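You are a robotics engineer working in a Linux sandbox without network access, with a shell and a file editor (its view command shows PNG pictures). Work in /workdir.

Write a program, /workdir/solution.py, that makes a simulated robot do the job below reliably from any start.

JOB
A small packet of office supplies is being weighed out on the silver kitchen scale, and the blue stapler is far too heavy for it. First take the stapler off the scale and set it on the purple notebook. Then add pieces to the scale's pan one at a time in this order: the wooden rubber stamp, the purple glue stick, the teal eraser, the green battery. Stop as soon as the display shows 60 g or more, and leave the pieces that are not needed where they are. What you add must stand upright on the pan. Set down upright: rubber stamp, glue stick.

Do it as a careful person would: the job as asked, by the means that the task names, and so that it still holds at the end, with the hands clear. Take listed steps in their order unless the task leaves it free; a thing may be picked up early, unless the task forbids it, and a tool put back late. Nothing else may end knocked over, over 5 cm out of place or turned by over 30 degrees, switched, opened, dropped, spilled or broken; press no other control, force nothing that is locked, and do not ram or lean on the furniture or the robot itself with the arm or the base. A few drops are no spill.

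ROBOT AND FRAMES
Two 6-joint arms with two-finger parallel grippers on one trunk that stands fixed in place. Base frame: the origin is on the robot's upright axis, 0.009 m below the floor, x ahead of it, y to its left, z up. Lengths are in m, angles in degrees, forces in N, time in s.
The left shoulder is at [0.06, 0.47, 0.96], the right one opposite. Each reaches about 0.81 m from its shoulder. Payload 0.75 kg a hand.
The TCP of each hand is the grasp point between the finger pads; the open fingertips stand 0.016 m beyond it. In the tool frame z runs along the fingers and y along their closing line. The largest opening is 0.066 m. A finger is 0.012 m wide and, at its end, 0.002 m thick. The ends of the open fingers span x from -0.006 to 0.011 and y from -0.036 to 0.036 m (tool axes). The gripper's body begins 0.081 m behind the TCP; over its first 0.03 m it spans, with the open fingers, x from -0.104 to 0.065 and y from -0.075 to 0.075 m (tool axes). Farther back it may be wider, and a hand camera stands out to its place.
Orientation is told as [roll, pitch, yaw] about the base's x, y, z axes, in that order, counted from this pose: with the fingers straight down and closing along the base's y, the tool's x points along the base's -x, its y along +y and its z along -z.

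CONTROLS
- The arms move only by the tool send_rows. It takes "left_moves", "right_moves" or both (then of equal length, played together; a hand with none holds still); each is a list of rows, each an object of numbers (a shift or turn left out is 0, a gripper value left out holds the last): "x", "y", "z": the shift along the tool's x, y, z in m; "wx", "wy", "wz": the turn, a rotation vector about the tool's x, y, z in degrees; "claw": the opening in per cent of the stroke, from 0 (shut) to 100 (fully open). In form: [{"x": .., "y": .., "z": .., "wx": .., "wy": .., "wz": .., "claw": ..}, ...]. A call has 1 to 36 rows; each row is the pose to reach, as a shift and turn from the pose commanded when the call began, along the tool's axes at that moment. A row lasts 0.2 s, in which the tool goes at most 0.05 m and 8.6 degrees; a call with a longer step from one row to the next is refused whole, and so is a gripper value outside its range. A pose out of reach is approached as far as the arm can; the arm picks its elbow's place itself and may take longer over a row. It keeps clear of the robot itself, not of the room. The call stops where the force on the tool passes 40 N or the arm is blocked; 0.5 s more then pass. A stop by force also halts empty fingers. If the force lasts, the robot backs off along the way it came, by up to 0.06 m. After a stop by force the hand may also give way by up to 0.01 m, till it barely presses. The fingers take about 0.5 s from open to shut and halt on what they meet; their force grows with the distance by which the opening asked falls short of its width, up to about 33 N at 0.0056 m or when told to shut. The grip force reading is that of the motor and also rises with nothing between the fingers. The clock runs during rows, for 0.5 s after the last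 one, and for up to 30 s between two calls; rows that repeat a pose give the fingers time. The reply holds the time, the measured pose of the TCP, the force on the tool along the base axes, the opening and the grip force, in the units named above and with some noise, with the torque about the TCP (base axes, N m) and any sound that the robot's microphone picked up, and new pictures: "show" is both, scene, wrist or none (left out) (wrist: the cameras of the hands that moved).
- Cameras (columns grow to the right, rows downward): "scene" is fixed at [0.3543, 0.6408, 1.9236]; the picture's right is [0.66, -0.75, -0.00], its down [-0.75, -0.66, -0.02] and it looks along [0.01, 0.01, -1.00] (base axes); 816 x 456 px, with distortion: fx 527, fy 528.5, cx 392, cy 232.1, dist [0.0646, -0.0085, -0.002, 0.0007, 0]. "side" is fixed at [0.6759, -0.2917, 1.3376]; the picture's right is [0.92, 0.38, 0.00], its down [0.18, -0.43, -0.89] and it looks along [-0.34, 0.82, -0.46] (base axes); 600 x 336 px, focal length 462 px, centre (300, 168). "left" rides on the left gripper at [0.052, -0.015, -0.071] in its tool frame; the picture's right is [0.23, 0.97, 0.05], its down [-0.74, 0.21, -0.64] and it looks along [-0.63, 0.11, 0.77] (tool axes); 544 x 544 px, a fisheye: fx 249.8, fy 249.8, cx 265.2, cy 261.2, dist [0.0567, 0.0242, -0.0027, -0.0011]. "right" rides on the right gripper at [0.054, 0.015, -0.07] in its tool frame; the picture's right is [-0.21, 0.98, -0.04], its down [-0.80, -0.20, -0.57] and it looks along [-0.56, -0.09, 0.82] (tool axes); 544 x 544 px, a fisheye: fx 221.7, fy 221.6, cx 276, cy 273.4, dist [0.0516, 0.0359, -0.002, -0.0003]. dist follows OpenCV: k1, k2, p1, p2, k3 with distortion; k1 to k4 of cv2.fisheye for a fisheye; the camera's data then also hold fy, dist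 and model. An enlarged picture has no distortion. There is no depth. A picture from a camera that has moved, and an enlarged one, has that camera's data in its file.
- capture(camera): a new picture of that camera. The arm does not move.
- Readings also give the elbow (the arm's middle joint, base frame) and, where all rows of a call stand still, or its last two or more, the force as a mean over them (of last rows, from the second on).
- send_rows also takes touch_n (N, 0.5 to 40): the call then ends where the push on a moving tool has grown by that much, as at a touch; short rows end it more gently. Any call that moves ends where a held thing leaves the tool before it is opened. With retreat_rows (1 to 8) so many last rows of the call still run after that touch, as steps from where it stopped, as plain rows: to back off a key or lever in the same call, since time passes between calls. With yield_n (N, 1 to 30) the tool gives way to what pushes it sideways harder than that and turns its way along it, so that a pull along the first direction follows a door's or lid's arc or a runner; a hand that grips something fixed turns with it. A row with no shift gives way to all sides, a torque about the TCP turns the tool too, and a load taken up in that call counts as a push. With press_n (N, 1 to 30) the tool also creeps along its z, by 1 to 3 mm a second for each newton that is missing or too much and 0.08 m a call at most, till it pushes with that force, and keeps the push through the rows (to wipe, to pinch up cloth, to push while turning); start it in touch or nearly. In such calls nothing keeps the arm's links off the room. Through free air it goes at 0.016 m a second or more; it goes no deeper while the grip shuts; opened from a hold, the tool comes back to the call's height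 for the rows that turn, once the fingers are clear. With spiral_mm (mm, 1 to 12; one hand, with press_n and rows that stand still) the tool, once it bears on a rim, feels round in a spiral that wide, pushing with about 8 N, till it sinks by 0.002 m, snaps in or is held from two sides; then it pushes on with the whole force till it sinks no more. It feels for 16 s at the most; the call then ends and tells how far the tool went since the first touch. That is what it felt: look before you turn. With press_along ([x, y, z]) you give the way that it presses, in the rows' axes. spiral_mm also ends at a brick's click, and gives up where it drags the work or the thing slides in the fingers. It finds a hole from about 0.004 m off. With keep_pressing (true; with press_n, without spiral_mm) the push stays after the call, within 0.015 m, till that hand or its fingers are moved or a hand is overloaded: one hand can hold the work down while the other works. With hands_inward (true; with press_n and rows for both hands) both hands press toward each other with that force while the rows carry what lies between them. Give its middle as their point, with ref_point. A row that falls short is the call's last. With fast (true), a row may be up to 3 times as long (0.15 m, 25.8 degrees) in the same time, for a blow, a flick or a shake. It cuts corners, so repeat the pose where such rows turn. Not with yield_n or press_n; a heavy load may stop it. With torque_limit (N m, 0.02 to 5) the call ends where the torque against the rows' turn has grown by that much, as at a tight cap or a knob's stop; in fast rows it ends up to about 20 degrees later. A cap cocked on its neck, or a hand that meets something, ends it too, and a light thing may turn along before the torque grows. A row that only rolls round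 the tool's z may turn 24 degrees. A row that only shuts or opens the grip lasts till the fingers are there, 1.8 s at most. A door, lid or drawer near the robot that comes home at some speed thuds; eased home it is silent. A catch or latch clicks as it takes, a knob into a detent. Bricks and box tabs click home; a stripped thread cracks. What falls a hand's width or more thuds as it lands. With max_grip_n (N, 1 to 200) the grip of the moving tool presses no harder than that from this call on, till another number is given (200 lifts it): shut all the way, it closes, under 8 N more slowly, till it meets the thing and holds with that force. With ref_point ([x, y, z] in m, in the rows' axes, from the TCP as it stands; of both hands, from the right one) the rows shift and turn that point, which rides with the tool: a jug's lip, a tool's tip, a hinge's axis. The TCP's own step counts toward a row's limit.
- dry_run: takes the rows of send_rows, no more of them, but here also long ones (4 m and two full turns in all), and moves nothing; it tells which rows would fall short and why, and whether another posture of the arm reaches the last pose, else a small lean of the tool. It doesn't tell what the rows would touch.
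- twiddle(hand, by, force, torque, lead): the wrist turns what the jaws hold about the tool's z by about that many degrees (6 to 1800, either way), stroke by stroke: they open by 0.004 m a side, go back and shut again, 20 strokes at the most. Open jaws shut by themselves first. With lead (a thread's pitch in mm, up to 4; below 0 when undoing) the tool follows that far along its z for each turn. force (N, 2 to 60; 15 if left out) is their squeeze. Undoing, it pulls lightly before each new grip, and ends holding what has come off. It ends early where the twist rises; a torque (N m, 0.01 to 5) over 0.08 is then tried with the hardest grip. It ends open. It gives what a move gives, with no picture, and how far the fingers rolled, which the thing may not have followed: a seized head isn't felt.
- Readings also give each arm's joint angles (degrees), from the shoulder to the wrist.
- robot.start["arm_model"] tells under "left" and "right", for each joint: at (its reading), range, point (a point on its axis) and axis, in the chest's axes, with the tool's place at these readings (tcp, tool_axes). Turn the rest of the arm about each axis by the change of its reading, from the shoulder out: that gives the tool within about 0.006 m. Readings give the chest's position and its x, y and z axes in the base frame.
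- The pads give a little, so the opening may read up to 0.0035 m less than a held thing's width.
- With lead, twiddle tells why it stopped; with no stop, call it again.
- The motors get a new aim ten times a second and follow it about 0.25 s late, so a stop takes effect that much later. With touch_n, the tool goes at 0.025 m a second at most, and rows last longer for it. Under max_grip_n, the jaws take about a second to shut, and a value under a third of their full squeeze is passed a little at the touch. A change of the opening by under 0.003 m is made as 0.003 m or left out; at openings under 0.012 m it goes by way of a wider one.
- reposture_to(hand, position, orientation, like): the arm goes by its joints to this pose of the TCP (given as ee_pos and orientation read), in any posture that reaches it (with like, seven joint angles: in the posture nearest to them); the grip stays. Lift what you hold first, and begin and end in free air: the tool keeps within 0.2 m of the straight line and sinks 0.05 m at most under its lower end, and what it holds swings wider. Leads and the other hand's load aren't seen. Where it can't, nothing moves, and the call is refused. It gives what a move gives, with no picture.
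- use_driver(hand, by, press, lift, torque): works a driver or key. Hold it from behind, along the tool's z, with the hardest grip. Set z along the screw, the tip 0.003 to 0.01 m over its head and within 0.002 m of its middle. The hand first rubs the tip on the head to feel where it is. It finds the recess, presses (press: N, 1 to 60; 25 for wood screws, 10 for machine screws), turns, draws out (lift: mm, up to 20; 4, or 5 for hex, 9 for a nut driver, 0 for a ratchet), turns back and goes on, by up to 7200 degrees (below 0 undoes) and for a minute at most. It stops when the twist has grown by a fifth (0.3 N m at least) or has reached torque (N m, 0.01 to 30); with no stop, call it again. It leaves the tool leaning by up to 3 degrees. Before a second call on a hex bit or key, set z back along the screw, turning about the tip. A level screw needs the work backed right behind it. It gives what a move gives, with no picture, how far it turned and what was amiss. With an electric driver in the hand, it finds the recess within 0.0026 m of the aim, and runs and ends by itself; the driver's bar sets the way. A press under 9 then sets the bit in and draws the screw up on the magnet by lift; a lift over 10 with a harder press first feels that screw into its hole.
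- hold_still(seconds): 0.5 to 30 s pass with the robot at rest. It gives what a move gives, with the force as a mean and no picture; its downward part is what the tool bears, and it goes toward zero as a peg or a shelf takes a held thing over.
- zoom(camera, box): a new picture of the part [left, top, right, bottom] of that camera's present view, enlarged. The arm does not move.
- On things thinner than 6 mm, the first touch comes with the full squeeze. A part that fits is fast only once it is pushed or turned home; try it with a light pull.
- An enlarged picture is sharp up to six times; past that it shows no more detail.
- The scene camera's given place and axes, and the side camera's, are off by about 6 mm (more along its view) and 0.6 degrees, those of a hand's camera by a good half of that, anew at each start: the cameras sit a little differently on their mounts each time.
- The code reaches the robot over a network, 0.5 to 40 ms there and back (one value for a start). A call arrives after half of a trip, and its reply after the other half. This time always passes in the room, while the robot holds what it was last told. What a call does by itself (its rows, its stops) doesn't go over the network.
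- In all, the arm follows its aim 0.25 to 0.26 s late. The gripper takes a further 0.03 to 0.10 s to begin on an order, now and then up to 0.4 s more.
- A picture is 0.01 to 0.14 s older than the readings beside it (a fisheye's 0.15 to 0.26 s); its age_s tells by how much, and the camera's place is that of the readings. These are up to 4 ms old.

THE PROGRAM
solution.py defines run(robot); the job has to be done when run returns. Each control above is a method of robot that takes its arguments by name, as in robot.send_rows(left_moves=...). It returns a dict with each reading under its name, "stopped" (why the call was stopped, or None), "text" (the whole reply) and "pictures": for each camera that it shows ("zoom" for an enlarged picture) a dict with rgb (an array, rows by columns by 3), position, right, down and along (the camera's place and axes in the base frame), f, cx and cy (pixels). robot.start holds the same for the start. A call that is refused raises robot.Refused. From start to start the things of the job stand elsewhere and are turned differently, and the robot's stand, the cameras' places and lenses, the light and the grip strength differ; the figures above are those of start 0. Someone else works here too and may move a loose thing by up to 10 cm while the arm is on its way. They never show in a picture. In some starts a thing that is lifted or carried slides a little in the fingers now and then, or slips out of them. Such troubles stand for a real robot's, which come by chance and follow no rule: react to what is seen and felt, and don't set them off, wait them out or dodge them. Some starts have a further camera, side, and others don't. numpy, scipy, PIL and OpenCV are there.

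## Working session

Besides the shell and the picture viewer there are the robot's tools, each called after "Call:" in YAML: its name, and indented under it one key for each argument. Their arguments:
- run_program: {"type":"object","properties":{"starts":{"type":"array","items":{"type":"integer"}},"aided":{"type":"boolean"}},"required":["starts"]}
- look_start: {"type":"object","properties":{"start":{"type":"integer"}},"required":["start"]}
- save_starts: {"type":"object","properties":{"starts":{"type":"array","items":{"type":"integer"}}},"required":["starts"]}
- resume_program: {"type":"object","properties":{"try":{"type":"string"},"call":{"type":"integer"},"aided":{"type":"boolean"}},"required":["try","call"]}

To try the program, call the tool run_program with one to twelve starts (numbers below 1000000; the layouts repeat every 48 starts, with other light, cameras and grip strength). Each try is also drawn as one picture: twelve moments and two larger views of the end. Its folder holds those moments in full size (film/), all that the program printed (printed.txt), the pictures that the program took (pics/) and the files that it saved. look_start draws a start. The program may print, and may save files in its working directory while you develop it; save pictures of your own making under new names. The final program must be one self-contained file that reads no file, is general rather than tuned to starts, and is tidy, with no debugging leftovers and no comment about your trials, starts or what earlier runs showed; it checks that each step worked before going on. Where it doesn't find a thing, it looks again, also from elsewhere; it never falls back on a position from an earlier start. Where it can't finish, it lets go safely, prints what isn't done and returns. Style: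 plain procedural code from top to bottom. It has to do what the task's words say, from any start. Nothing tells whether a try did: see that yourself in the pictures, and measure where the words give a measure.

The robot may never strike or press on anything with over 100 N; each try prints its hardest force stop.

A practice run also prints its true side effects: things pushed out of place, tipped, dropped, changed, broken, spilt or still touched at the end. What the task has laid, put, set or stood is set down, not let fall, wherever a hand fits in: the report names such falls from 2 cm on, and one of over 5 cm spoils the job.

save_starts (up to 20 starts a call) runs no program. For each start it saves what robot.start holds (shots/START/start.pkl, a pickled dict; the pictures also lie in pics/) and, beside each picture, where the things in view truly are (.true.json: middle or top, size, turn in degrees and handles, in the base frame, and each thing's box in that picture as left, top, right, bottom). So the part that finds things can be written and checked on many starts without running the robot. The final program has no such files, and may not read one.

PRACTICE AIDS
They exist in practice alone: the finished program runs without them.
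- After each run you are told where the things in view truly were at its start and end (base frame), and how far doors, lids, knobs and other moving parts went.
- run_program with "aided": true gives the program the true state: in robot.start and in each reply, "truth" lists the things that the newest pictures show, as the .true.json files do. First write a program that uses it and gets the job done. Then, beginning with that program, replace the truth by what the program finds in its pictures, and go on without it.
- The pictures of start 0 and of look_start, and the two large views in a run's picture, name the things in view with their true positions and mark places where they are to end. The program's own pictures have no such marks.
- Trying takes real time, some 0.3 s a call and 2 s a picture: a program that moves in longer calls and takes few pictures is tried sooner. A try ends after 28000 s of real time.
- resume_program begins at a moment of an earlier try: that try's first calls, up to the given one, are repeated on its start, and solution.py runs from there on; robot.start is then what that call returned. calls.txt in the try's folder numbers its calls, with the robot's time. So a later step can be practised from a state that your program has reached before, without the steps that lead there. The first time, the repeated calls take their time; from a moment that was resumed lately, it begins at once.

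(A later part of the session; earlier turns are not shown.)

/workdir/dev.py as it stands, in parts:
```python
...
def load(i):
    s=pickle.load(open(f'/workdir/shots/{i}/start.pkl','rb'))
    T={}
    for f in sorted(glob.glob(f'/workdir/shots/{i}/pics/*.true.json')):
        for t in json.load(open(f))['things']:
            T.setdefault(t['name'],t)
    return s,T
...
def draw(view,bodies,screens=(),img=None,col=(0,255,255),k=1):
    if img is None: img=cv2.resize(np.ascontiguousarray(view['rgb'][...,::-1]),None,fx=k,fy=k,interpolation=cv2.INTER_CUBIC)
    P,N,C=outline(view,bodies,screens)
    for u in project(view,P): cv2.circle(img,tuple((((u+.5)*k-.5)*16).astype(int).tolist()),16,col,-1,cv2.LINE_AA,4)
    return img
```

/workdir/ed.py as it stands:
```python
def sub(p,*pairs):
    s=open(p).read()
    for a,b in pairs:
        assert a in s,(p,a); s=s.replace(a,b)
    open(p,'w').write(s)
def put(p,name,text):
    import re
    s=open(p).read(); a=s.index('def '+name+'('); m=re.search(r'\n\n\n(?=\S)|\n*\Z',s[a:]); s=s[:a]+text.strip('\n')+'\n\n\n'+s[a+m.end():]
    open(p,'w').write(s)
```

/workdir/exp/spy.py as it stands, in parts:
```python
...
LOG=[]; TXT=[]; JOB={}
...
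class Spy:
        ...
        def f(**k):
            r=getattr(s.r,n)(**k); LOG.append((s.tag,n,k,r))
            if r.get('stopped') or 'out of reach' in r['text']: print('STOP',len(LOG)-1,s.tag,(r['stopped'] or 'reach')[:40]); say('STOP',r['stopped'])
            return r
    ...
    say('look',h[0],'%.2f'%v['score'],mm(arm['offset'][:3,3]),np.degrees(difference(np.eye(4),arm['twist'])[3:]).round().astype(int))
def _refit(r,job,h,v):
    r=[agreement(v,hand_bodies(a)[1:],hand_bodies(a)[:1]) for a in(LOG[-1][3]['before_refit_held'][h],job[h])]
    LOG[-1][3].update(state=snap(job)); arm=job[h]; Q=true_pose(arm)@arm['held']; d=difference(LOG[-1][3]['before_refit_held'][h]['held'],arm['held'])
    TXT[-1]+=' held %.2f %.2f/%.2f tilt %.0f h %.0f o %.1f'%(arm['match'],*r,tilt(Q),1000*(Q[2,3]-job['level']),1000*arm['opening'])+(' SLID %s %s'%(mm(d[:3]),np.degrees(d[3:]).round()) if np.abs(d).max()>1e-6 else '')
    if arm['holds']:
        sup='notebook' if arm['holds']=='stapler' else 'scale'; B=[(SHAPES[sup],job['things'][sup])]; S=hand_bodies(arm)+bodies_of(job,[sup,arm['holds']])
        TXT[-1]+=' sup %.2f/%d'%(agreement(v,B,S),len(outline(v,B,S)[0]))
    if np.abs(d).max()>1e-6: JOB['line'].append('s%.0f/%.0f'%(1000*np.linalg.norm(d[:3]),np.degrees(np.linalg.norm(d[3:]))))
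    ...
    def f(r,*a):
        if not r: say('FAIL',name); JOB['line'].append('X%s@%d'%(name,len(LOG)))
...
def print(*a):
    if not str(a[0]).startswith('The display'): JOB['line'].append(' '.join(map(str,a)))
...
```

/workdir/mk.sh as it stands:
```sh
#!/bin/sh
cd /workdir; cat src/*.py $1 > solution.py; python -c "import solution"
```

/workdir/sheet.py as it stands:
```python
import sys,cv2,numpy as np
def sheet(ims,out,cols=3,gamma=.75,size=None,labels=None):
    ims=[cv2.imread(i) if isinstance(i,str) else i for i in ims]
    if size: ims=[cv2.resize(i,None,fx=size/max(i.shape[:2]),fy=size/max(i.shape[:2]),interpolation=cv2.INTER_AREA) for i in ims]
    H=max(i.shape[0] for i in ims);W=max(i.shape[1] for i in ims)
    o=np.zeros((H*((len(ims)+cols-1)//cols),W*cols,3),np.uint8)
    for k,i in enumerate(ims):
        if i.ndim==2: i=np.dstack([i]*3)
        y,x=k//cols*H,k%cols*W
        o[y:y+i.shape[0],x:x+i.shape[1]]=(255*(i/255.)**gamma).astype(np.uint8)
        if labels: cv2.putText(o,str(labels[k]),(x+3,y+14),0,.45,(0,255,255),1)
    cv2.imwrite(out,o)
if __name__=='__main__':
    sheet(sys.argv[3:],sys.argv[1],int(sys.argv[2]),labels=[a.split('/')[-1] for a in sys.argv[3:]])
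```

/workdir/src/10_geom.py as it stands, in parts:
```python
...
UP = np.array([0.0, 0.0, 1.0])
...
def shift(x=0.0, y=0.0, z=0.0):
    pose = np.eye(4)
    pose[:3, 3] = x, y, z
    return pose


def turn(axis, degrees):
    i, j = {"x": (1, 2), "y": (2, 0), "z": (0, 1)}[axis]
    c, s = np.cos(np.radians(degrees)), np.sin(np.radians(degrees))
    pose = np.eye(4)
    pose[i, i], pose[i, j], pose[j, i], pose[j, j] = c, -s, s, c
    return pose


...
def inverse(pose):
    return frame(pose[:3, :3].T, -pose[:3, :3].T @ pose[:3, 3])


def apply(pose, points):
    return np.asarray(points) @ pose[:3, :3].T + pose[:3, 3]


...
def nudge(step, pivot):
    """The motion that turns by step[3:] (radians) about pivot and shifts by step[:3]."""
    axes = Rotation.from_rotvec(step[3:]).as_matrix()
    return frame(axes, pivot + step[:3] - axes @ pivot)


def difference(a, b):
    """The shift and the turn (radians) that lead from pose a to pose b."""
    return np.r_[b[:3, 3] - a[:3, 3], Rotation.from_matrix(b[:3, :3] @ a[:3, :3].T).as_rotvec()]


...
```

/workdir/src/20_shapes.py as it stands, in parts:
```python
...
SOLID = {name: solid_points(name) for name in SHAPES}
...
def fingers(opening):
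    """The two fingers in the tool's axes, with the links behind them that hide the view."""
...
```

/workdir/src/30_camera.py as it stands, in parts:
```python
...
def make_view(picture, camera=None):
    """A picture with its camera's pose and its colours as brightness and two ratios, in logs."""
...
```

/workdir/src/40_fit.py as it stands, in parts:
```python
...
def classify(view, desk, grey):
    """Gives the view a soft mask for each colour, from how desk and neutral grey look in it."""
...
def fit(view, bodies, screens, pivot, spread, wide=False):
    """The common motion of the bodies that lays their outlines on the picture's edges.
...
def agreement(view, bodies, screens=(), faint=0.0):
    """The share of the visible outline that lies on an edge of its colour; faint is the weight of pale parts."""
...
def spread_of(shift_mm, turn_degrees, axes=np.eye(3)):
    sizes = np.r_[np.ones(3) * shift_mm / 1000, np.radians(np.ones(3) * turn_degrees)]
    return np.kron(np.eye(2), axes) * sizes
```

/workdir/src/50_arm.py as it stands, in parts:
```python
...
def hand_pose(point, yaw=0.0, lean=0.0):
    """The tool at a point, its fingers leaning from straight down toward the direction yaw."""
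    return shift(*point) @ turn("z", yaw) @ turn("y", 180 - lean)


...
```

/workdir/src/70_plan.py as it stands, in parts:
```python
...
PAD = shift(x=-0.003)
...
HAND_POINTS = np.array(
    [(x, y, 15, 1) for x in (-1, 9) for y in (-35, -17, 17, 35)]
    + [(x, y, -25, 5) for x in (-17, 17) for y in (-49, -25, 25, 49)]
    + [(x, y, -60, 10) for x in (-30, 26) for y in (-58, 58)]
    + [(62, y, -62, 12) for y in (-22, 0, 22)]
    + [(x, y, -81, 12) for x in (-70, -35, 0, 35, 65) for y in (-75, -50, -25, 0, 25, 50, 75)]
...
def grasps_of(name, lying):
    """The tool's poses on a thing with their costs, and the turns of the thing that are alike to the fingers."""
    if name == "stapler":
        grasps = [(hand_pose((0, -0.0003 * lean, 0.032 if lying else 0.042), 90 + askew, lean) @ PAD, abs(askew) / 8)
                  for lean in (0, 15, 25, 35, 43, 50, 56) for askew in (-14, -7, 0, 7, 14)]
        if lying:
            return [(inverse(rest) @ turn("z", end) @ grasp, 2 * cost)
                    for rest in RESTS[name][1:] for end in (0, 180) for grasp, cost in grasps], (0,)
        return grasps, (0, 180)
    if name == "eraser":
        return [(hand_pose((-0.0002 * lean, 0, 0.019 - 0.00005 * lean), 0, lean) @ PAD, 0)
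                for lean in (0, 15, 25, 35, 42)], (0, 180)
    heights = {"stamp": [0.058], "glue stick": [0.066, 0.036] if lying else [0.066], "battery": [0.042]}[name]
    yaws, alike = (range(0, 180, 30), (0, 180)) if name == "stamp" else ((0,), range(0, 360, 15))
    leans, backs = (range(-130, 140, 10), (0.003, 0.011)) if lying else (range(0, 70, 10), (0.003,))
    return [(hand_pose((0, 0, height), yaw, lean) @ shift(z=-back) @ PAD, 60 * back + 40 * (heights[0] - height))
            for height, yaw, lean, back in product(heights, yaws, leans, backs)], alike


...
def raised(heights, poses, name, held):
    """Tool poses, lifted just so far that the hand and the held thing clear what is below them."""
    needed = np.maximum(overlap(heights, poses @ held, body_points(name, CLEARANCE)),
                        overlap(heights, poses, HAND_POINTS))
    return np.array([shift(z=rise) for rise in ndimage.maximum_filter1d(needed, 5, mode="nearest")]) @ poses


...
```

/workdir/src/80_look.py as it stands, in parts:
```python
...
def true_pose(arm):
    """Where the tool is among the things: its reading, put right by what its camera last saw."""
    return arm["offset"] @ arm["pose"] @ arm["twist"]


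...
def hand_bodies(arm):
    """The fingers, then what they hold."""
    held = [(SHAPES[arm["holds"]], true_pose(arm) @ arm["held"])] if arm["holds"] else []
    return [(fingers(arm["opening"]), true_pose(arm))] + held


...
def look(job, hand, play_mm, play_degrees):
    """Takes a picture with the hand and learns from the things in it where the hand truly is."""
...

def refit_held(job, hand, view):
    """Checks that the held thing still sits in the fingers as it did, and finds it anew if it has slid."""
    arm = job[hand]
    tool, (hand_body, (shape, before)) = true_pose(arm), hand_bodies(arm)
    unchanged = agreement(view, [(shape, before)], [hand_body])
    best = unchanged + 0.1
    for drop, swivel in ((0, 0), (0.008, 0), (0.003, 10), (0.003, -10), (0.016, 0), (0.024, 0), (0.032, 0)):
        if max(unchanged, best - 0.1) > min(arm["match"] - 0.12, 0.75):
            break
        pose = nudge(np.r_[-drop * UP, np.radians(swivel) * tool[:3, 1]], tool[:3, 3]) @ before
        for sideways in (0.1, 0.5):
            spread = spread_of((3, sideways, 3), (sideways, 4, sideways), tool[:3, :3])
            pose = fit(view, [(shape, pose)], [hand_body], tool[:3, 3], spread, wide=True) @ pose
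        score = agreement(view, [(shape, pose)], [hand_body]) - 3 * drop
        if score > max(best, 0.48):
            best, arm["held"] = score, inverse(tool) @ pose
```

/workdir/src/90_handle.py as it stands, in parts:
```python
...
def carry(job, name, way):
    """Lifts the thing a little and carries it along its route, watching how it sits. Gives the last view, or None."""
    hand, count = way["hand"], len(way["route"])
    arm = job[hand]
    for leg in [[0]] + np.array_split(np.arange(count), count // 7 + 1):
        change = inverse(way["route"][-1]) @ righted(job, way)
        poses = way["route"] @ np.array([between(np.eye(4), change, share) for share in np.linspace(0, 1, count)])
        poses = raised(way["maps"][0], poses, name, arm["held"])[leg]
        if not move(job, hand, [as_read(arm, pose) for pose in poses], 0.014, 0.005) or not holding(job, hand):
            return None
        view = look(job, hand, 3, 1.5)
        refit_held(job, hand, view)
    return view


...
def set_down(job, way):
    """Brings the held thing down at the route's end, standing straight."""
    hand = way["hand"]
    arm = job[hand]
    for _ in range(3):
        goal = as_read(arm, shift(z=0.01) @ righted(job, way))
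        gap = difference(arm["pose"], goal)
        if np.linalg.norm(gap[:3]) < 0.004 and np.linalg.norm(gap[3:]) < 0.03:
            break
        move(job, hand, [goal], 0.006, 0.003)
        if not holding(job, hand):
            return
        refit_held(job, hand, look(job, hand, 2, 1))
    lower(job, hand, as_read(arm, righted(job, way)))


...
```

View /workdir/tmp/a.png

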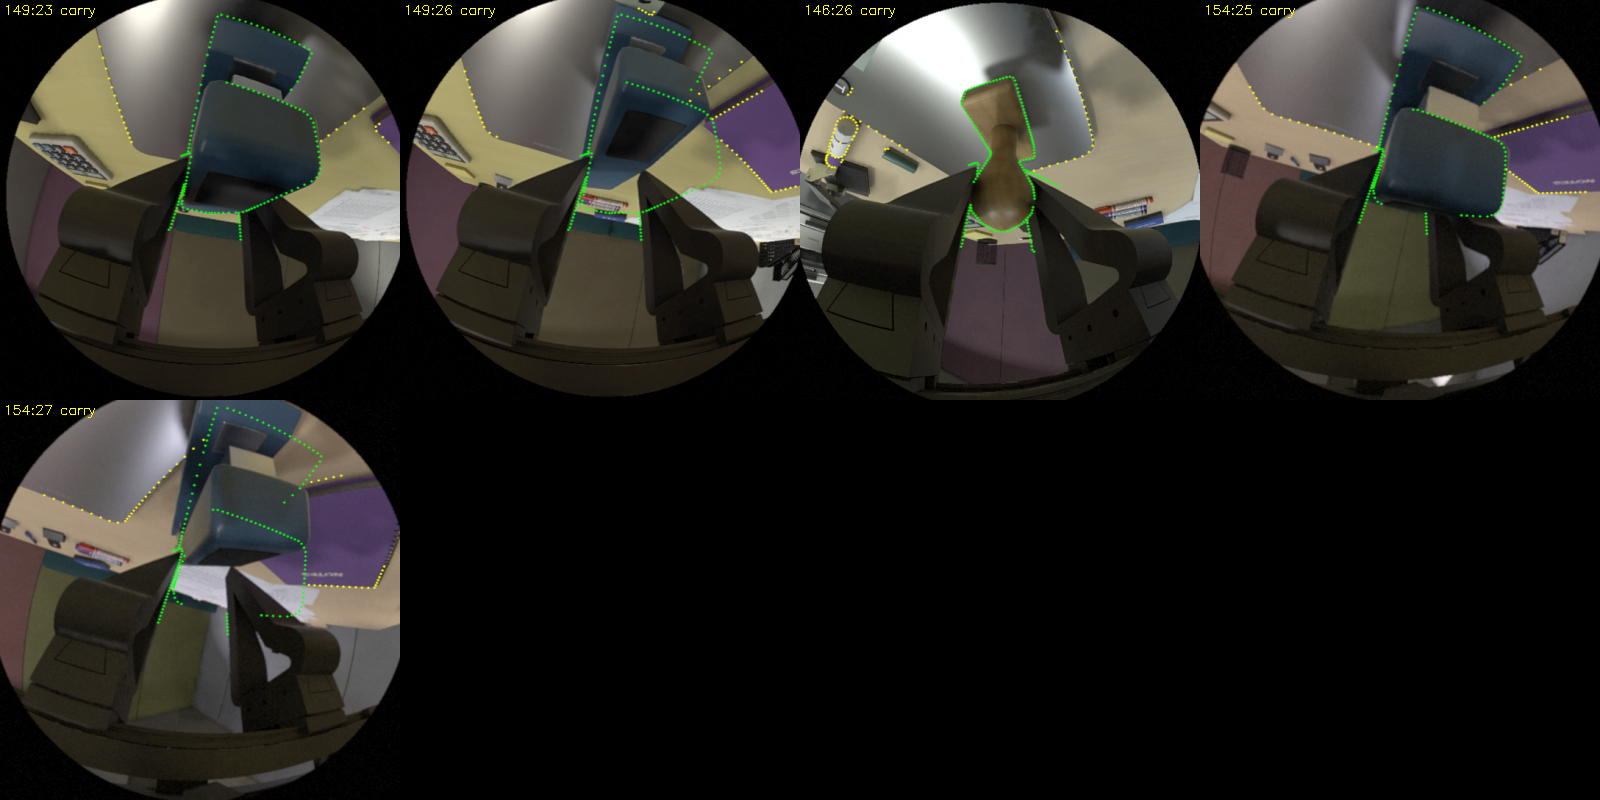

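```bash
cd /workdir && cat > tmp/refit.py <<'EOF'
from dev import *
import sys
ims=[];lab=[]
for a in sys.argv[1:]:
    run,idx=a.split(':'); d=sorted(glob.glob(f'runs/*{run}'))[-1]; L=pickle.load(open(d+'/log.pkl','rb'))
    t,m,k,r=L[int(idx)-1]; h=k['camera']; v=make_view(r['pictures'][h],h); v['pose']=r['view']['pose']; classify(v,r['view']['desk'],r['view']['grey'])
    arm=dict(r['before_refit_held'][h]); tool,(hb,(shape,before))=true_pose(arm),hand_bodies(arm); out=[]
    for drop, swivel in ((0, 0), (0.008, 0), (0.003, 10), (0.003, -10), (0.016, 0), (0.016,10),(0.016,-10),(0.024, 0), (0.032, 0)):
        pose = nudge(np.r_[-drop * UP, np.radians(swivel) * tool[:3, 1]], tool[:3, 3]) @ before; sc=[]
        for sideways in (0.1, 0.5, 2):
            spread = spread_of((3, min(sideways,1), 3), (sideways, 4, sideways), tool[:3, :3])
            pose = fit(v, [(shape, pose)], [hb], tool[:3, 3], spread, wide=True) @ pose
            sc.append(agreement(v,[(shape,pose)],[hb]))
        g=apply(inverse(before),tool[:3,3]); 
        print(a,drop,swivel,np.round(sc,2),(1000*(apply(pose,g)-tool[:3,3])).round(),np.degrees(tool[:3,:3].T@difference(before,pose)[3:]).round()); out.append((sc[-1],pose))
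    s,p=max(out,key=lambda o:o[0]); ims+=[draw(v,[(shape,p)],[hb]),cv2.cvtColor((255*v['masks']['blue']).astype(np.uint8),cv2.COLOR_GRAY2BGR)]; lab+=[a+' %.2f'%s,'']
sheet(ims,'tmp/a.png',4,size=380,labels=lab)
EOF
python -c "exec(open('tmp/refit.py').read())" 149:26 154:27 022_start146:28 022_start146:32
```

```text
149:26 0 0 [0.26 0.35 0.45] [-3. -2.  0.] [ 3.  1. -0.]
149:26 0.008 0 [0.3  0.41 0.75] [  2.  -2. -21.] [ 3.  1. -0.]
149:26 0.003 10 [0.28 0.36 0.74] [  2.  -2. -21.] [ 3.  1. -0.]
149:26 0.003 -10 [0.25 0.35 0.44] [-3. -2. -0.] [ 3.  1. -0.]
149:26 0.016 0 [0.43 0.4  0.77] [  2.  -2. -21.] [ 4.  1. -0.]
149:26 0.016 10 [0.4  0.38 0.77] [  2.  -2. -21.] [ 4.  1. -0.]
149:26 0.016 -10 [0.36 0.4  0.75] [  2.  -2. -21.] [ 4.  1. -0.]
149:26 0.024 0 [0.38 0.38 0.76] [  2.  -2. -21.] [ 4.  1. -0.]
149:26 0.032 0 [0.38 0.36 0.76] [  2.  -2. -21.] [ 4.  1. -1.]
154:27 0 0 [0.1  0.12 0.22] [-3. -4. -6.] [ 1. -9. -5.]
154:27 0.008 0 [0.15 0.15 0.39] [ -1.  -5. -11.] [ 5. -5. -5.]
154:27 0.003 10 [0.07 0.16 0.35] [ -1.  -4. -11.] [ 5. -4. -5.]
154:27 0.003 -10 [0.11 0.1  0.26] [-2. -4. -5.] [  3. -10.  -5.]
154:27 0.016 0 [0.17 0.17 0.63] [ -0.  -6. -21.] [ 6.  6. -4.]
154:27 0.016 10 [0.2  0.22 0.65] [ -0.  -6. -22.] [ 6.  7. -4.]
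154:27 0.016 -10 [0.15 0.14 0.44] [ -1.  -5. -13.] [ 6. -3. -4.]
154:27 0.024 0 [0.25 0.27 0.62] [ -0.  -5. -22.] [ 7.  7. -4.]
154:27 0.032 0 [0.24 0.28 0.63] [ -0.  -6. -22.] [ 7.  7. -4.]
022_start146:28 0 0 [0.06 0.09 0.39] [ 3.  2. -1.] [2. 2. 3.]
022_start146:28 0.008 0 [0.07 0.05 0.23] [-1.  1. -9.] [2. 1. 3.]
022_start146:28 0.003 10 [0.16 0.11 0.35] [ 2.  2. -5.] [3. 6. 3.]
022_start146:28 0.003 -10 [0.07 0.05 0.21] [ 1.  1. -3.] [  0. -13.   3.]
022_start146:28 0.016 0 [0.14 0.16 0.31] [ -4.  -1. -16.] [ 3. 10.  3.]
022_start146:28 0.016 10 [0.18 0.16 0.3 ] [ -1.   0. -18.] [3. 9. 2.]
022_start146:28 0.016 -10 [0.13 0.14 0.25] [  9.   3. -14.] [  2. -21.   2.]
022_start146:28 0.024 0 [0.16 0.18 0.3 ] [  2.   0. -30.] [3. 0. 2.]
022_start146:28 0.032 0 [0.17 0.2  0.33] [ -2.   0. -33.] [ 2. -2.  1.]
022_start146:32 0 0 [0.21 0.2  0.38] [ 3.  4. -1.] [3. 3. 3.]
022_start146:32 0.008 0 [0.07 0.06 0.26] [-1. -0. -8.] [ 4. -1.  3.]
022_start146:32 0.003 10 [0.05 0.05 0.39] [-0.  1. -6.] [3. 7. 3.]
022_start146:32 0.003 -10 [0.04 0.05 0.47] [-1.  1. -0.] [3. 1. 3.]
022_start146:32 0.016 0 [0.12 0.12 0.33] [  2.   2. -16.] [4. 4. 3.]
022_start146:32 0.016 10 [0.1  0.24 0.47] [ -1.  -0. -15.] [ 4. 16.  3.]
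022_start146:32 0.016 -10 [0.16 0.14 0.36] [  1.   2. -19.] [  2. -14.   2.]
022_start146:32 0.024 0 [0.12 0.09 0.33] [  2.   1. -26.] [ 3. -2.  2.]
022_start146:32 0.032 0 [0.14 0.14 0.37] [  0.  -0. -30.] [ 3. -5.  2.]
```

View /workdir/tmp/a.png

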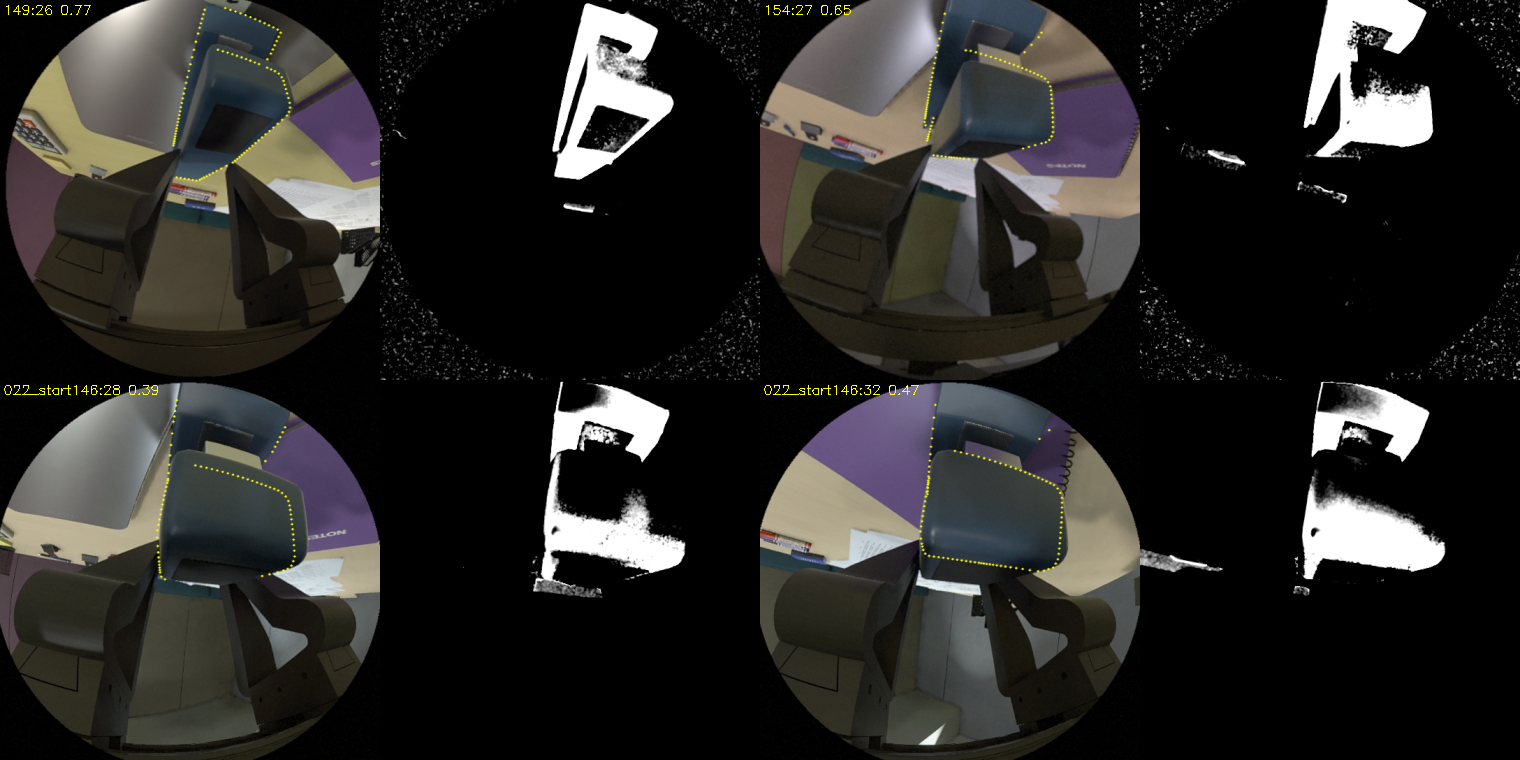

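```bash
cd /workdir && python - <<'EOF'
from ed import *
put('src/80_look.py','refit_held','''
def refit_held(job, hand, view):
    """Finds the held thing anew if it has slid in the fingers. Gives how far it may hang lower than is known."""
    arm = job[hand]
    tool, (hand_body, (shape, before)) = true_pose(arm), hand_bodies(arm)
    best = agreement(view, [(shape, before)], [hand_body])
    least = max(best + 0.1, 0.48)
    for drop, swivel in ((0, 0), (0.008, 0), (0.003, 10), (0.003, -10), (0.016, 0), (0.024, 0), (0.032, 0)):
        if best > min(arm["match"] - 0.1, 0.8):
            break
        pose = nudge(np.r_[-drop * UP, np.radians(swivel) * tool[:3, 1]], tool[:3, 3]) @ before
        for sideways, askew in ((0.1, 0.1), (0.5, 0.5), (1, 2)):
            spread = spread_of((3, sideways, 3), (askew, 4, askew), tool[:3, :3])
            pose = fit(view, [(shape, pose)], [hand_body], tool[:3, 3], spread, wide=True) @ pose
            score = agreement(view, [(shape, pose)], [hand_body]) - 3 * drop - 0.03 * askew
            if score > max(best, least):
                best, arm["held"] = score, inverse(tool) @ pose
    return 0.02 if best < 0.4 * arm["match"] else 0.0
''')
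sub('src/90_handle.py',
 ('''    hand, count = way["hand"], len(way["route"])
    arm = job[hand]
''','''    hand, count = way["hand"], len(way["route"])
    arm, way["doubt"] = job[hand], 0.0
'''),
 ('''        poses = raised(way["maps"][0], poses, name, arm["held"])[leg]
''','''        poses = shift(z=way["doubt"]) @ raised(way["maps"][0], poses, name, arm["held"])[leg]
'''),
 ('''        refit_held(job, hand, view)
''','''        way["doubt"] = refit_held(job, hand, view)
'''),
 ('shift(z=0.01) @ righted','shift(z=0.01 + way["doubt"]) @ righted'),
 ('''        refit_held(job, hand, look(''','''        way["doubt"] = refit_held(job, hand, look('''))
sub('exp/spy.py',("def _refit(r,job,h,v):\n","def _refit(r,job,h,v):\n    if r: JOB['line'].append('doubt@%d'%len(LOG))\n"))
EOF
cat > tmp/refit_all.py <<'EOF'
from dev import *
import sys
for d in sorted(glob.glob('runs/0[12][1-9]*'))[int(sys.argv[1])::2]:
    try: L=pickle.load(open(d+'/log.pkl','rb'))
    except Exception: continue
    out=[]; held={}; flag=False
    for i,(t,m,k,r) in enumerate(L):
        if t=='take': held={}
        if 'before_refit_held' not in r: continue
        h=k['camera']; v=make_view(r['pictures'][h],h); v['pose']=r['view']['pose']; classify(v,r['view']['desk'],r['view']['grey'])
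        arm=dict(r['before_refit_held'][h]); arm['held']=held.get(h,arm['held']); b=arm['held']
        doubt=refit_held({h:arm},h,v); held[h]=arm['held']; T=true_pose(arm)
        e=difference(T@r['state'][h]['held'],T@arm['held']); c=difference(T@b,T@arm['held'])
        if (abs(e[2])>0.003 or np.linalg.norm(e[3:5])>0.04) and (np.abs(c).max()>1e-6 or np.abs(r['state'][h]['held']-r['before_refit_held'][h]['held']).max()>1e-6) or doubt:
            out.append('%d:%s dz%.0f(new %.0f) t%.0f%s'%(i+1,arm['holds'][:5],1000*e[2],1000*c[2],np.degrees(np.linalg.norm(e[3:5])),' D'*(doubt>0)))
    if out: print(d[5:],'; '.join(out),flush=True)
EOF
export OMP_NUM_THREADS=1 OPENBLAS_NUM_THREADS=1
python -c "exec(open('tmp/refit_all.py').read())" 0 > tmp/f0.txt 2>&1 & python -c "exec(open('tmp/refit_all.py').read())" 1; wait; cat tmp/f0.txt
python - <<'EOF'
from dev import *
T=KDTree(SOLID['stapler'])
for h in (0.042,0.037):
    print(h,[(lean,round(1000*min(T.query(apply(turn('z',e)@hand_pose((0,-0.0003*lean,h),90,lean)@PAD,HAND_POINTS[16:,:3]))[0].min() for e in(0,180)))) for lean in (0,15,25,35,43,50,56)])
EOF
```

```text
012_start121 22:stapl dz6(new 3) t6
012_start123 33:stapl dz3(new -3) t3
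013_start125 99:glue  dz3(new 3) t0
013_start131 25:stapl dz3(new -5) t3
015_start134 129:glue  dz-0(new -4) t3
016_start136 232:glue  dz-17(new -19) t33
017_start124 31:stapl dz11(new -7) t12
022_start146 28:stapl dz0(new 0) t0 D; 30:stapl dz0(new 0) t0 D; 32:stapl dz0(new 0) t0 D; 34:stapl dz0(new 0) t0 D
024_start155 79:stamp dz-1(new -1) t4
014_start124 144:glue  dz4(new 4) t10
016_start137 219:glue  dz7(new 0) t6; 221:glue  dz4(new 3) t4; 227:glue  dz-2(new 0) t5
018_start140 148:erase dz0(new 1) t8
019_start142 56:stapl dz7(new -15) t6; 63:stapl dz7(new 0) t8
021_start143 33:stapl dz6(new 6) t2
022_start149 26:stapl dz-21(new -21) t3; 95:stamp dz-0(new 0) t3
024_start154 27:stapl dz-22(new -22) t10
0.042 [(0, 48), (15, 33), (25, 27), (35, 26), (43, 29), (50, 29), (56, 29)]
0.037 [(0, 43), (15, 28), (25, 24), (35, 25), (43, 29), (50, 28), (56, 29)]
```

```bash
cd /workdir && python - <<'EOF'
from ed import *
sub('src/70_plan.py',('0.032 if lying else 0.042','0.032 if lying else 0.038'))
EOF
./mk.sh exp/spy.py; OMP_NUM_THREADS=1 python -c "exec(open('tmp/fallen.py').read())" stapler 0 106 107 109 110 111 113 114 115 116 117 118 119 120 121 122 123 124 125 126 127 128 129 130 131 144 145 146 147 148 149 150 151
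```

```text
106 l3 | 107 l4 | 109 l2 | 110 l4 | 111 r5 | 113 l3 | 114 r6 | 115 l5 | 116 l3 | 117 l4 | 118 l4 | 119 l5 | 120 l7 | 121 l5 | 122 r6 | 123 l7 | 124 r10 | 125 r4 | 126 r4 | 127 l3 | 128 l4 | 129 l8 | 130 r7 | 131 l6 | 144 l2 | 145 l8 | 146 l5 | 147 l6 | 148 l2 | 149 l3 | 150 l9 | 151 l2 | 
 stapler 32 clean 32 collide 0 none 0 time mean 0.4 max 0.6
```

Call:
run_program:
  starts: [146,149,154,162,163,164]

```text
start 146: the program ran to its end; ended at 141 s after 134 calls; force stops 0; side effects: none; picture: runs/025_start146/film.png
truly, at the start (base frame, m): stapler middle [0.52, -0.008, 0.785], turned -90.0 degrees; notebook middle [0.439, 0.233, 0.757], turned -11.0 degrees; rubber stamp middle [0.294, 0.112, 0.79], turned 97.0 degrees; kitchen scale pan top [0.52, -0.008, 0.769], turned -90.0 degrees; glue stick middle [0.392, -0.14, 0.799], turned -132.0 degrees; kitchen scale tare button middle [0.416, -0.063, 0.77], slid to -0.0 (shut 0.0, open 0.002); eraser middle [0.302, 0.005, 0.757], turned -63.0 degrees; stapler arm middle [0.513, -0.008, 0.808], turned to -0.0 degrees (shut 0.0, open 6.0); punch lever middle [0.462, -0.278, 0.817], turned to -0.0 degrees (shut 0.0, open 30.0); punch pins middle [0.431, -0.288, 0.793], slid to -0.0 (shut 0.0, open 0.008); battery middle [0.512, -0.136, 0.758], turned -89.0 degrees; kitchen scale middle [0.502, -0.008, 0.76], turned -90.0 degrees; hole punch middle [0.454, -0.281, 0.774], turned -72.0 degrees; clear key middle [0.649, -0.199, 0.766], slid to -0.0 (shut 0.0, open 0.002); zero key middle [0.647, -0.226, 0.766], slid to -0.0 (shut 0.0, open 0.002); equals key middle [0.644, -0.253, 0.766], slid to -0.0 (shut 0.0, open 0.002)
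truly, at the end (base frame, m): stapler middle [0.442, 0.231, 0.78], turned -42.0 degrees; notebook middle [0.439, 0.233, 0.757], turned -11.0 degrees; rubber stamp middle [0.521, 0.021, 0.808], turned 164.0 degrees; kitchen scale pan top [0.52, -0.008, 0.769], turned -90.0 degrees; glue stick middle [0.49, -0.037, 0.817], turned -135.0 degrees; punch pins middle [0.431, -0.288, 0.793], slid to -0.0 (shut 0.0, open 0.008); punch lever middle [0.462, -0.278, 0.817], turned to -0.0 degrees (shut 0.0, open 30.0); hole punch middle [0.454, -0.281, 0.774], turned -72.0 degrees; stapler arm middle [0.437, 0.226, 0.803], turned to -0.0 degrees (shut 0.0, open 6.0)
truly, parts that move: kitchen scale tare button slides from 0 (shut) to 2 (open) mm: -0 at the start, -0 to -0 on the way, -0 at the end; stapler arm turns from 0 (shut) to 6 (open) degrees: -0 at the start, -0 to -0 on the way, -0 at the end; punch lever turns from 0 (shut) to 30 (open) degrees: -0 at the start, -0 to -0 on the way, -0 at the end; punch pins slides from 0 (shut) to 8 (open) mm: -0 at the start, -0 to -0 on the way, -0 at the end; clear key slides from 0 (shut) to 2 (open) mm: -0 at the start, -0 to -0 on the way, -0 at the end; zero key slides from 0 (shut) to 2 (open) mm: -0 at the start, -0 to -0 on the way, -0 at the end; equals key slides from 0 (shut) to 2 (open) mm: -0 at the start, -0 to -0 on the way, -0 at the end; one key slides from 0 (shut) to 2 (open) mm: -0 at the start, -0 to -0 on the way, -0 at the end
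stapl l5 g1 =0 | stamp l5 s2/1 g-0 =45 | glue  r2 g1 =85 | Done.

start 149: the program ran to its end; ended at 137 s after 123 calls; force stops 0; side effects: none; picture: runs/025_start149/film.png
truly, at the start (base frame, m): stapler middle [0.536, 0.108, 0.789], turned -86.0 degrees; notebook middle [0.403, 0.321, 0.761], turned 2.0 degrees; rubber stamp middle [0.276, 0.206, 0.794], turned 150.0 degrees; kitchen scale pan top [0.536, 0.108, 0.773], turned -86.0 degrees; glue stick middle [0.334, -0.056, 0.803], turned -157.0 degrees; eraser middle [0.343, 0.028, 0.761], turned -114.0 degrees; kitchen scale tare button middle [0.436, 0.046, 0.774], slid to -0.0 (shut 0.0, open 0.002); battery middle [0.503, -0.058, 0.762], turned -98.0 degrees; punch pins middle [0.531, -0.165, 0.797], slid to -0.0 (shut 0.0, open 0.008); punch lever middle [0.564, -0.172, 0.821], turned to -0.0 degrees (shut 0.0, open 30.0); stapler arm middle [0.53, 0.108, 0.812], turned to -0.0 degrees (shut 0.0, open 6.0); kitchen scale middle [0.519, 0.107, 0.764], turned -86.0 degrees; hole punch middle [0.555, -0.17, 0.778], turned -102.0 degrees; document middle [0.654, 0.525, 0.756], its own corners [[0.473, 0.547, 0.756], [0.573, 0.362, 0.758], [0.834, 0.503, 0.759], [0.735, 0.688, 0.759]], 100% lying open; document middle [0.547, 0.615, 0.756], its own corners [[0.409, 0.734, 0.755], [0.389, 0.525, 0.757], [0.684, 0.496, 0.755], [0.705, 0.705, 0.757]], 100% lying open; document middle [0.678, 0.509, 0.757], its own corners [[0.497, 0.53, 0.758], [0.598, 0.346, 0.756], [0.858, 0.488, 0.76], [0.758, 0.672, 0.758]], 100% lying open
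truly, at the end (base frame, m): stapler middle [0.408, 0.32, 0.784], turned -28.0 degrees; notebook middle [0.403, 0.321, 0.761], turned 2.0 degrees; rubber stamp middle [0.533, 0.136, 0.812], turned 169.0 degrees; kitchen scale pan top [0.536, 0.108, 0.773], turned -86.0 degrees; glue stick middle [0.525, 0.077, 0.821], turned -148.0 degrees; stapler arm middle [0.405, 0.314, 0.807], turned to -0.0 degrees (shut 0.0, open 6.0); document middle [0.547, 0.615, 0.756], its own corners [[0.409, 0.734, 0.755], [0.389, 0.525, 0.757], [0.684, 0.496, 0.755], [0.705, 0.705, 0.757]], 100% lying open; document middle [0.577, 0.651, 0.756], its own corners [[0.44, 0.771, 0.756], [0.418, 0.562, 0.755], [0.713, 0.531, 0.756], [0.735, 0.739, 0.761]], 100% lying open
truly, parts that move: kitchen scale tare button slides from 0 (shut) to 2 (open) mm: -0 at the start, -0 to -0 on the way, -0 at the end; punch pins slides from 0 (shut) to 8 (open) mm: -0 at the start, -0 to -0 on the way, -0 at the end; punch lever turns from 0 (shut) to 30 (open) degrees: -0 at the start, -0 to -0 on the way, -0 at the end; stapler arm turns from 0 (shut) to 6 (open) degrees: -0 at the start, -0 to -0 on the way, -0 at the end; clear key slides from 0 (shut) to 2 (open) mm: -0 at the start, -0 to -0 on the way, -0 at the end; one key slides from 0 (shut) to 2 (open) mm: -0 at the start, -0 to -0 on the way, -0 at the end; zero key slides from 0 (shut) to 2 (open) mm: -0 at the start, -0 to -0 on the way, -0 at the end; four key slides from 0 (shut) to 2 (open) mm: -0 at the start, -0 to -0 on the way, -0 at the end
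stapl l3 s20/3 s4/1 g1 =0 | stamp l4 s3/1 g1 =45 | glue  l2 g3 =85 | Done.

start 154: the program ran to its end; ended at 138 s after 123 calls; force stops 0; side effects: none; picture: runs/025_start154/film.png
truly, at the start (base frame, m): stapler middle [0.491, 0.037, 0.787], turned -84.0 degrees; notebook middle [0.402, 0.271, 0.759], turned 2.0 degrees; rubber stamp middle [0.244, 0.14, 0.792], turned 135.0 degrees; kitchen scale pan top [0.491, 0.037, 0.771], turned -84.0 degrees; glue stick middle [0.337, -0.081, 0.801], turned 136.0 degrees; kitchen scale tare button middle [0.393, -0.029, 0.772], slid to -0.0 (shut 0.0, open 0.002); eraser middle [0.298, -0.03, 0.759], turned -146.0 degrees; punch lever middle [0.461, -0.241, 0.819], turned to -0.0 degrees (shut 0.0, open 30.0); stapler arm middle [0.484, 0.036, 0.81], turned to -0.0 degrees (shut 0.0, open 6.0); hole punch middle [0.452, -0.24, 0.776], turned -100.0 degrees; kitchen scale middle [0.473, 0.035, 0.762], turned -84.0 degrees; battery middle [0.549, -0.129, 0.76], turned -110.0 degrees; clear key middle [0.579, -0.218, 0.768], slid to -0.0 (shut 0.0, open 0.002); one key middle [0.601, -0.204, 0.768], slid to -0.0 (shut 0.0, open 0.002); zero key middle [0.594, -0.241, 0.768], slid to -0.0 (shut 0.0, open 0.002); four key middle [0.623, -0.19, 0.768], slid to -0.0 (shut 0.0, open 0.002)
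truly, at the end (base frame, m): stapler middle [0.406, 0.268, 0.782], turned -27.0 degrees; notebook middle [0.402, 0.271, 0.759], turned 2.0 degrees; rubber stamp middle [0.5, 0.073, 0.81], turned -172.0 degrees; kitchen scale pan top [0.491, 0.037, 0.771], turned -84.0 degrees; glue stick middle [0.482, 0.006, 0.819], turned 146.0 degrees; punch lever middle [0.461, -0.241, 0.819], turned to -0.0 degrees (shut 0.0, open 30.0); punch pins middle [0.428, -0.236, 0.795], slid to -0.0 (shut 0.0, open 0.008); stapler arm middle [0.402, 0.262, 0.805], turned to -0.0 degrees (shut 0.0, open 6.0); hole punch middle [0.452, -0.24, 0.776], turned -100.0 degrees; document middle [0.57, 0.527, 0.754], its own corners [[0.444, 0.658, 0.753], [0.405, 0.452, 0.755], [0.696, 0.396, 0.753], [0.736, 0.602, 0.755]], 100% lying open; document middle [0.603, 0.56, 0.754], its own corners [[0.479, 0.692, 0.754], [0.437, 0.487, 0.753], [0.728, 0.428, 0.754], [0.77, 0.633, 0.759]], 100% lying open
truly, parts that move: kitchen scale tare button slides from 0 (shut) to 2 (open) mm: -0 at the start, -0 to -0 on the way, -0 at the end; punch lever turns from 0 (shut) to 30 (open) degrees: -0 at the start, -0 to -0 on the way, -0 at the end; stapler arm turns from 0 (shut) to 6 (open) degrees: -0 at the start, -0 to -0 on the way, -0 at the end; clear key slides from 0 (shut) to 2 (open) mm: -0 at the start, -0 to -0 on the way, -0 at the end; one key slides from 0 (shut) to 2 (open) mm: -0 at the start, -0 to -0 on the way, -0 at the end; zero key slides from 0 (shut) to 2 (open) mm: -0 at the start, -0 to -0 on the way, -0 at the end; four key slides from 0 (shut) to 2 (open) mm: -0 at the start, -0 to -0 on the way, -0 at the end; punch pins slides from 0 (shut) to 8 (open) mm: -0 at the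 start, -0 to -0 on the way, -0 at the end
stapl l3 g-0 =0 | stamp l4 s6/5 g0 =45 | glue  l3 g1 =85 | Done.

start 162: the program ran to its end; ended at 142 s after 144 calls; force stops 0; side effects: none; picture: runs/025_start162/film.png
truly, at the start (base frame, m): stapler middle [0.508, -0.091, 0.787], turned -98.0 degrees; notebook middle [0.44, 0.159, 0.759], turned -13.0 degrees; rubber stamp middle [0.243, -0.016, 0.792], turned -124.0 degrees; kitchen scale pan top [0.508, -0.091, 0.771], turned -98.0 degrees; glue stick middle [0.346, -0.278, 0.801], turned -74.0 degrees; stapler arm middle [0.501, -0.09, 0.809], turned to -0.0 degrees (shut 0.0, open 6.0); punch lever middle [0.448, -0.376, 0.818], turned to -0.0 degrees (shut 0.0, open 30.0); kitchen scale tare button middle [0.398, -0.132, 0.772], slid to -0.0 (shut 0.0, open 0.002); battery middle [0.434, -0.251, 0.76], turned -146.0 degrees; punch pins middle [0.415, -0.381, 0.794], slid to -0.0 (shut 0.0, open 0.008); eraser middle [0.286, -0.156, 0.758], turned -53.0 degrees; kitchen scale middle [0.49, -0.089, 0.762], turned -98.0 degrees; hole punch middle [0.439, -0.378, 0.776], turned -82.0 degrees; equals key middle [0.603, -0.347, 0.768], slid to -0.0 (shut 0.0, open 0.002); zero key middle [0.614, -0.322, 0.768], slid to -0.0 (shut 0.0, open 0.002); plus key middle [0.592, -0.371, 0.768], slid to -0.0 (shut 0.0, open 0.002)
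truly, at the end (base frame, m): stapler middle [0.426, 0.147, 0.782], turned -29.0 degrees; notebook middle [0.44, 0.159, 0.759], turned -13.0 degrees; rubber stamp middle [0.526, -0.079, 0.81], turned -81.0 degrees; kitchen scale pan top [0.508, -0.091, 0.771], turned -98.0 degrees; glue stick middle [0.478, -0.103, 0.819], turned -51.0 degrees; punch lever middle [0.448, -0.376, 0.818], turned to -0.0 degrees (shut 0.0, open 30.0); punch pins middle [0.415, -0.381, 0.794], slid to -0.0 (shut 0.0, open 0.008); hole punch middle [0.439, -0.378, 0.776], turned -82.0 degrees; battery middle [0.434, -0.251, 0.76], turned -146.0 degrees; eraser middle [0.286, -0.156, 0.758], turned -53.0 degrees; kitchen scale tare button middle [0.398, -0.132, 0.772], slid to -0.0 (shut 0.0, open 0.002); plus key middle [0.592, -0.371, 0.768], slid to -0.0 (shut 0.0, open 0.002); stapler arm middle [0.422, 0.141, 0.804], turned to -0.0 degrees (shut 0.0, open 6.0); equals key middle [0.603, -0.347, 0.768], slid to -0.0 (shut 0.0, open 0.002); minus key middle [0.616, -0.382, 0.768], slid to -0.0 (shut 0.0, open 0.002); zero key middle [0.614, -0.322, 0.768], slid to -0.0 (shut 0.0, open 0.002)
truly, parts that move: stapler arm turns from 0 (shut) to 6 (open) degrees: -0 at the start, -0 to -0 on the way, -0 at the end; punch lever turns from 0 (shut) to 30 (open) degrees: -0 at the start, -0 to -0 on the way, -0 at the end; kitchen scale tare button slides from 0 (shut) to 2 (open) mm: -0 at the start, -0 to -0 on the way, -0 at the end; punch pins slides from 0 (shut) to 8 (open) mm: -0 at the start, -0 to -0 on the way, -0 at the end; equals key slides from 0 (shut) to 2 (open) mm: -0 at the start, -0 to -0 on the way, -0 at the end; zero key slides from 0 (shut) to 2 (open) mm: -0 at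 the start, -0 to -0 on the way, -0 at the end; plus key slides from 0 (shut) to 2 (open) mm: -0 at the start, -0 to -0 on the way, -0 at the end; minus key slides from 0 (shut) to 2 (open) mm: -0 at the start, -0 to -0 on the way, -0 at the end
stapl r5 g4 =0 | stamp r4 g1 =45 | glue  r3 g4 stamp None The packet is not weighed out: there is no way to bring the stamp onto the scale.

start 163: the program ran to its end; ended at 143 s after 128 calls; force stops 0; side effects: none; picture: runs/025_start163/film.png
truly, at the start (base frame, m): stapler middle [0.549, 0.004, 0.778], turned -91.0 degrees; notebook middle [0.423, 0.211, 0.751], turned 8.0 degrees; rubber stamp middle [0.241, 0.057, 0.783], turned 108.0 degrees; kitchen scale pan top [0.549, 0.004, 0.762], turned -91.0 degrees; glue stick middle [0.358, -0.217, 0.793], turned -79.0 degrees; eraser middle [0.33, -0.144, 0.75], turned -102.0 degrees; kitchen scale tare button middle [0.444, -0.049, 0.763], slid to -0.0 (shut 0.0, open 0.002); stapler arm middle [0.542, 0.004, 0.801], turned to -0.0 degrees (shut 0.0, open 6.0); punch lever middle [0.537, -0.306, 0.81], turned to -0.0 degrees (shut 0.0, open 30.0); kitchen scale middle [0.531, 0.005, 0.753], turned -91.0 degrees; hole punch middle [0.527, -0.306, 0.768], turned -85.0 degrees; battery middle [0.586, -0.147, 0.751], turned -103.0 degrees
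truly, at the end (base frame, m): stapler middle [0.427, 0.211, 0.773], turned -40.0 degrees; notebook middle [0.423, 0.211, 0.751], turned 8.0 degrees; rubber stamp middle [0.566, 0.035, 0.801], turned -135.0 degrees; kitchen scale pan top [0.549, 0.004, 0.762], turned -91.0 degrees; glue stick middle [0.52, -0.024, 0.811], turned 6.0 degrees; punch pins middle [0.503, -0.308, 0.786], slid to -0.0 (shut 0.0, open 0.008); punch lever middle [0.537, -0.306, 0.81], turned to -0.0 degrees (shut 0.0, open 30.0); hole punch middle [0.527, -0.306, 0.768], turned -85.0 degrees; document middle [0.58, 0.501, 0.746], its own corners [[0.446, 0.625, 0.745], [0.419, 0.416, 0.747], [0.713, 0.378, 0.745], [0.741, 0.586, 0.747]], 100% lying open; stapler arm middle [0.422, 0.206, 0.796], turned to -0.0 degrees (shut 0.0, open 6.0); document middle [0.611, 0.536, 0.746], its own corners [[0.479, 0.661, 0.746], [0.449, 0.453, 0.745], [0.744, 0.411, 0.745], [0.773, 0.619, 0.75]], 100% lying open
truly, parts that move: kitchen scale tare button slides from 0 (shut) to 2 (open) mm: -0 at the start, -0 to -0 on the way, -0 at the end; stapler arm turns from 0 (shut) to 6 (open) degrees: -0 at the start, -0 to -0 on the way, -0 at the end; punch lever turns from 0 (shut) to 30 (open) degrees: -0 at the start, -0 to -0 on the way, -0 at the end; clear key slides from 0 (shut) to 2 (open) mm: -0 at the start, -0 to -0 on the way, -0 at the end; zero key slides from 0 (shut) to 2 (open) mm: -0 at the start, -0 to -0 on the way, -0 at the end; one key slides from 0 (shut) to 2 (open) mm: -0 at the start, -0 to -0 on the way, -0 at the end; equals key slides from 0 (shut) to 2 (open) mm: -0 at the start, -0 to -0 on the way, -0 at the end; two key slides from 0 (shut) to 2 (open) mm: -0 at the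 start, -0 to -0 on the way, -0 at the end
stapl l6 g1 =0 | stamp l6 s6/5 g-0 =45 | glue  r4 g1 =85 | Done.

start 164: the program ran to its end; ended at 142 s after 134 calls; force stops 0; side effects: none; picture: runs/025_start164/film.png
truly, at the start (base frame, m): stapler middle [0.489, 0.029, 0.792], turned -88.0 degrees; notebook middle [0.392, 0.286, 0.764], turned 179.0 degrees; rubber stamp middle [0.253, 0.063, 0.797], turned -92.0 degrees; kitchen scale pan top [0.489, 0.029, 0.776], turned -88.0 degrees; glue stick middle [0.302, -0.147, 0.806], turned -46.0 degrees; punch lever middle [0.434, -0.229, 0.823], turned to -0.0 degrees (shut 0.0, open 30.0); eraser middle [0.314, -0.03, 0.763], turned -81.0 degrees; kitchen scale tare button middle [0.388, -0.03, 0.777], slid to -0.0 (shut 0.0, open 0.002); punch pins middle [0.403, -0.242, 0.8], slid to -0.0 (shut 0.0, open 0.008); stapler arm middle [0.483, 0.029, 0.814], turned to -0.0 degrees (shut 0.0, open 6.0); hole punch middle [0.425, -0.233, 0.781], turned -69.0 degrees; kitchen scale middle [0.471, 0.028, 0.767], turned -88.0 degrees; battery middle [0.511, -0.167, 0.765], turned -110.0 degrees
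truly, at the end (base frame, m): stapler middle [0.389, 0.283, 0.787], turned -32.0 degrees; notebook middle [0.392, 0.286, 0.764], turned 179.0 degrees; rubber stamp middle [0.506, 0.058, 0.815], turned -88.0 degrees; kitchen scale pan top [0.489, 0.029, 0.776], turned -88.0 degrees; glue stick middle [0.461, -0.001, 0.824], turned -59.0 degrees; stapler arm middle [0.385, 0.277, 0.809], turned to -0.0 degrees (shut 0.0, open 6.0); punch pins middle [0.403, -0.242, 0.8], slid to -0.0 (shut 0.0, open 0.008); punch lever middle [0.434, -0.229, 0.823], turned to -0.0 degrees (shut 0.0, open 30.0); hole punch middle [0.425, -0.233, 0.781], turned -69.0 degrees; document middle [0.57, 0.539, 0.759], its own corners [[0.447, 0.673, 0.758], [0.403, 0.468, 0.76], [0.694, 0.406, 0.758], [0.737, 0.611, 0.76]], 100% lying open; document middle [0.604, 0.572, 0.759], its own corners [[0.482, 0.707, 0.759], [0.436, 0.502, 0.758], [0.726, 0.437, 0.758], [0.772, 0.642, 0.764]], 100% lying open
truly, parts that move: punch lever turns from 0 (shut) to 30 (open) degrees: -0 at the start, -0 to -0 on the way, -0 at the end; kitchen scale tare button slides from 0 (shut) to 2 (open) mm: -0 at the start, -0 to -0 on the way, -0 at the end; punch pins slides from 0 (shut) to 8 (open) mm: -0 at the start, -0 to -0 on the way, -0 at the end; stapler arm turns from 0 (shut) to 6 (open) degrees: -0 at the start, -0 to -0 on the way, -0 at the end; clear key slides from 0 (shut) to 2 (open) mm: -0 at the start, -0 to -0 on the way, -0 at the end; one key slides from 0 (shut) to 2 (open) mm: -0 at the start, -0 to -0 on the way, -0 at the end; zero key slides from 0 (shut) to 2 (open) mm: -0 at the start, -0 to -0 on the way, -0 at the end; four key slides from 0 (shut) to 2 (open) mm: -0 at the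 start, -0 to -0 on the way, -0 at the end
stapl l3 s22/1 g2 =0 | stamp l4 g2 =45 | glue  r3 g0 =85 | Done.
```

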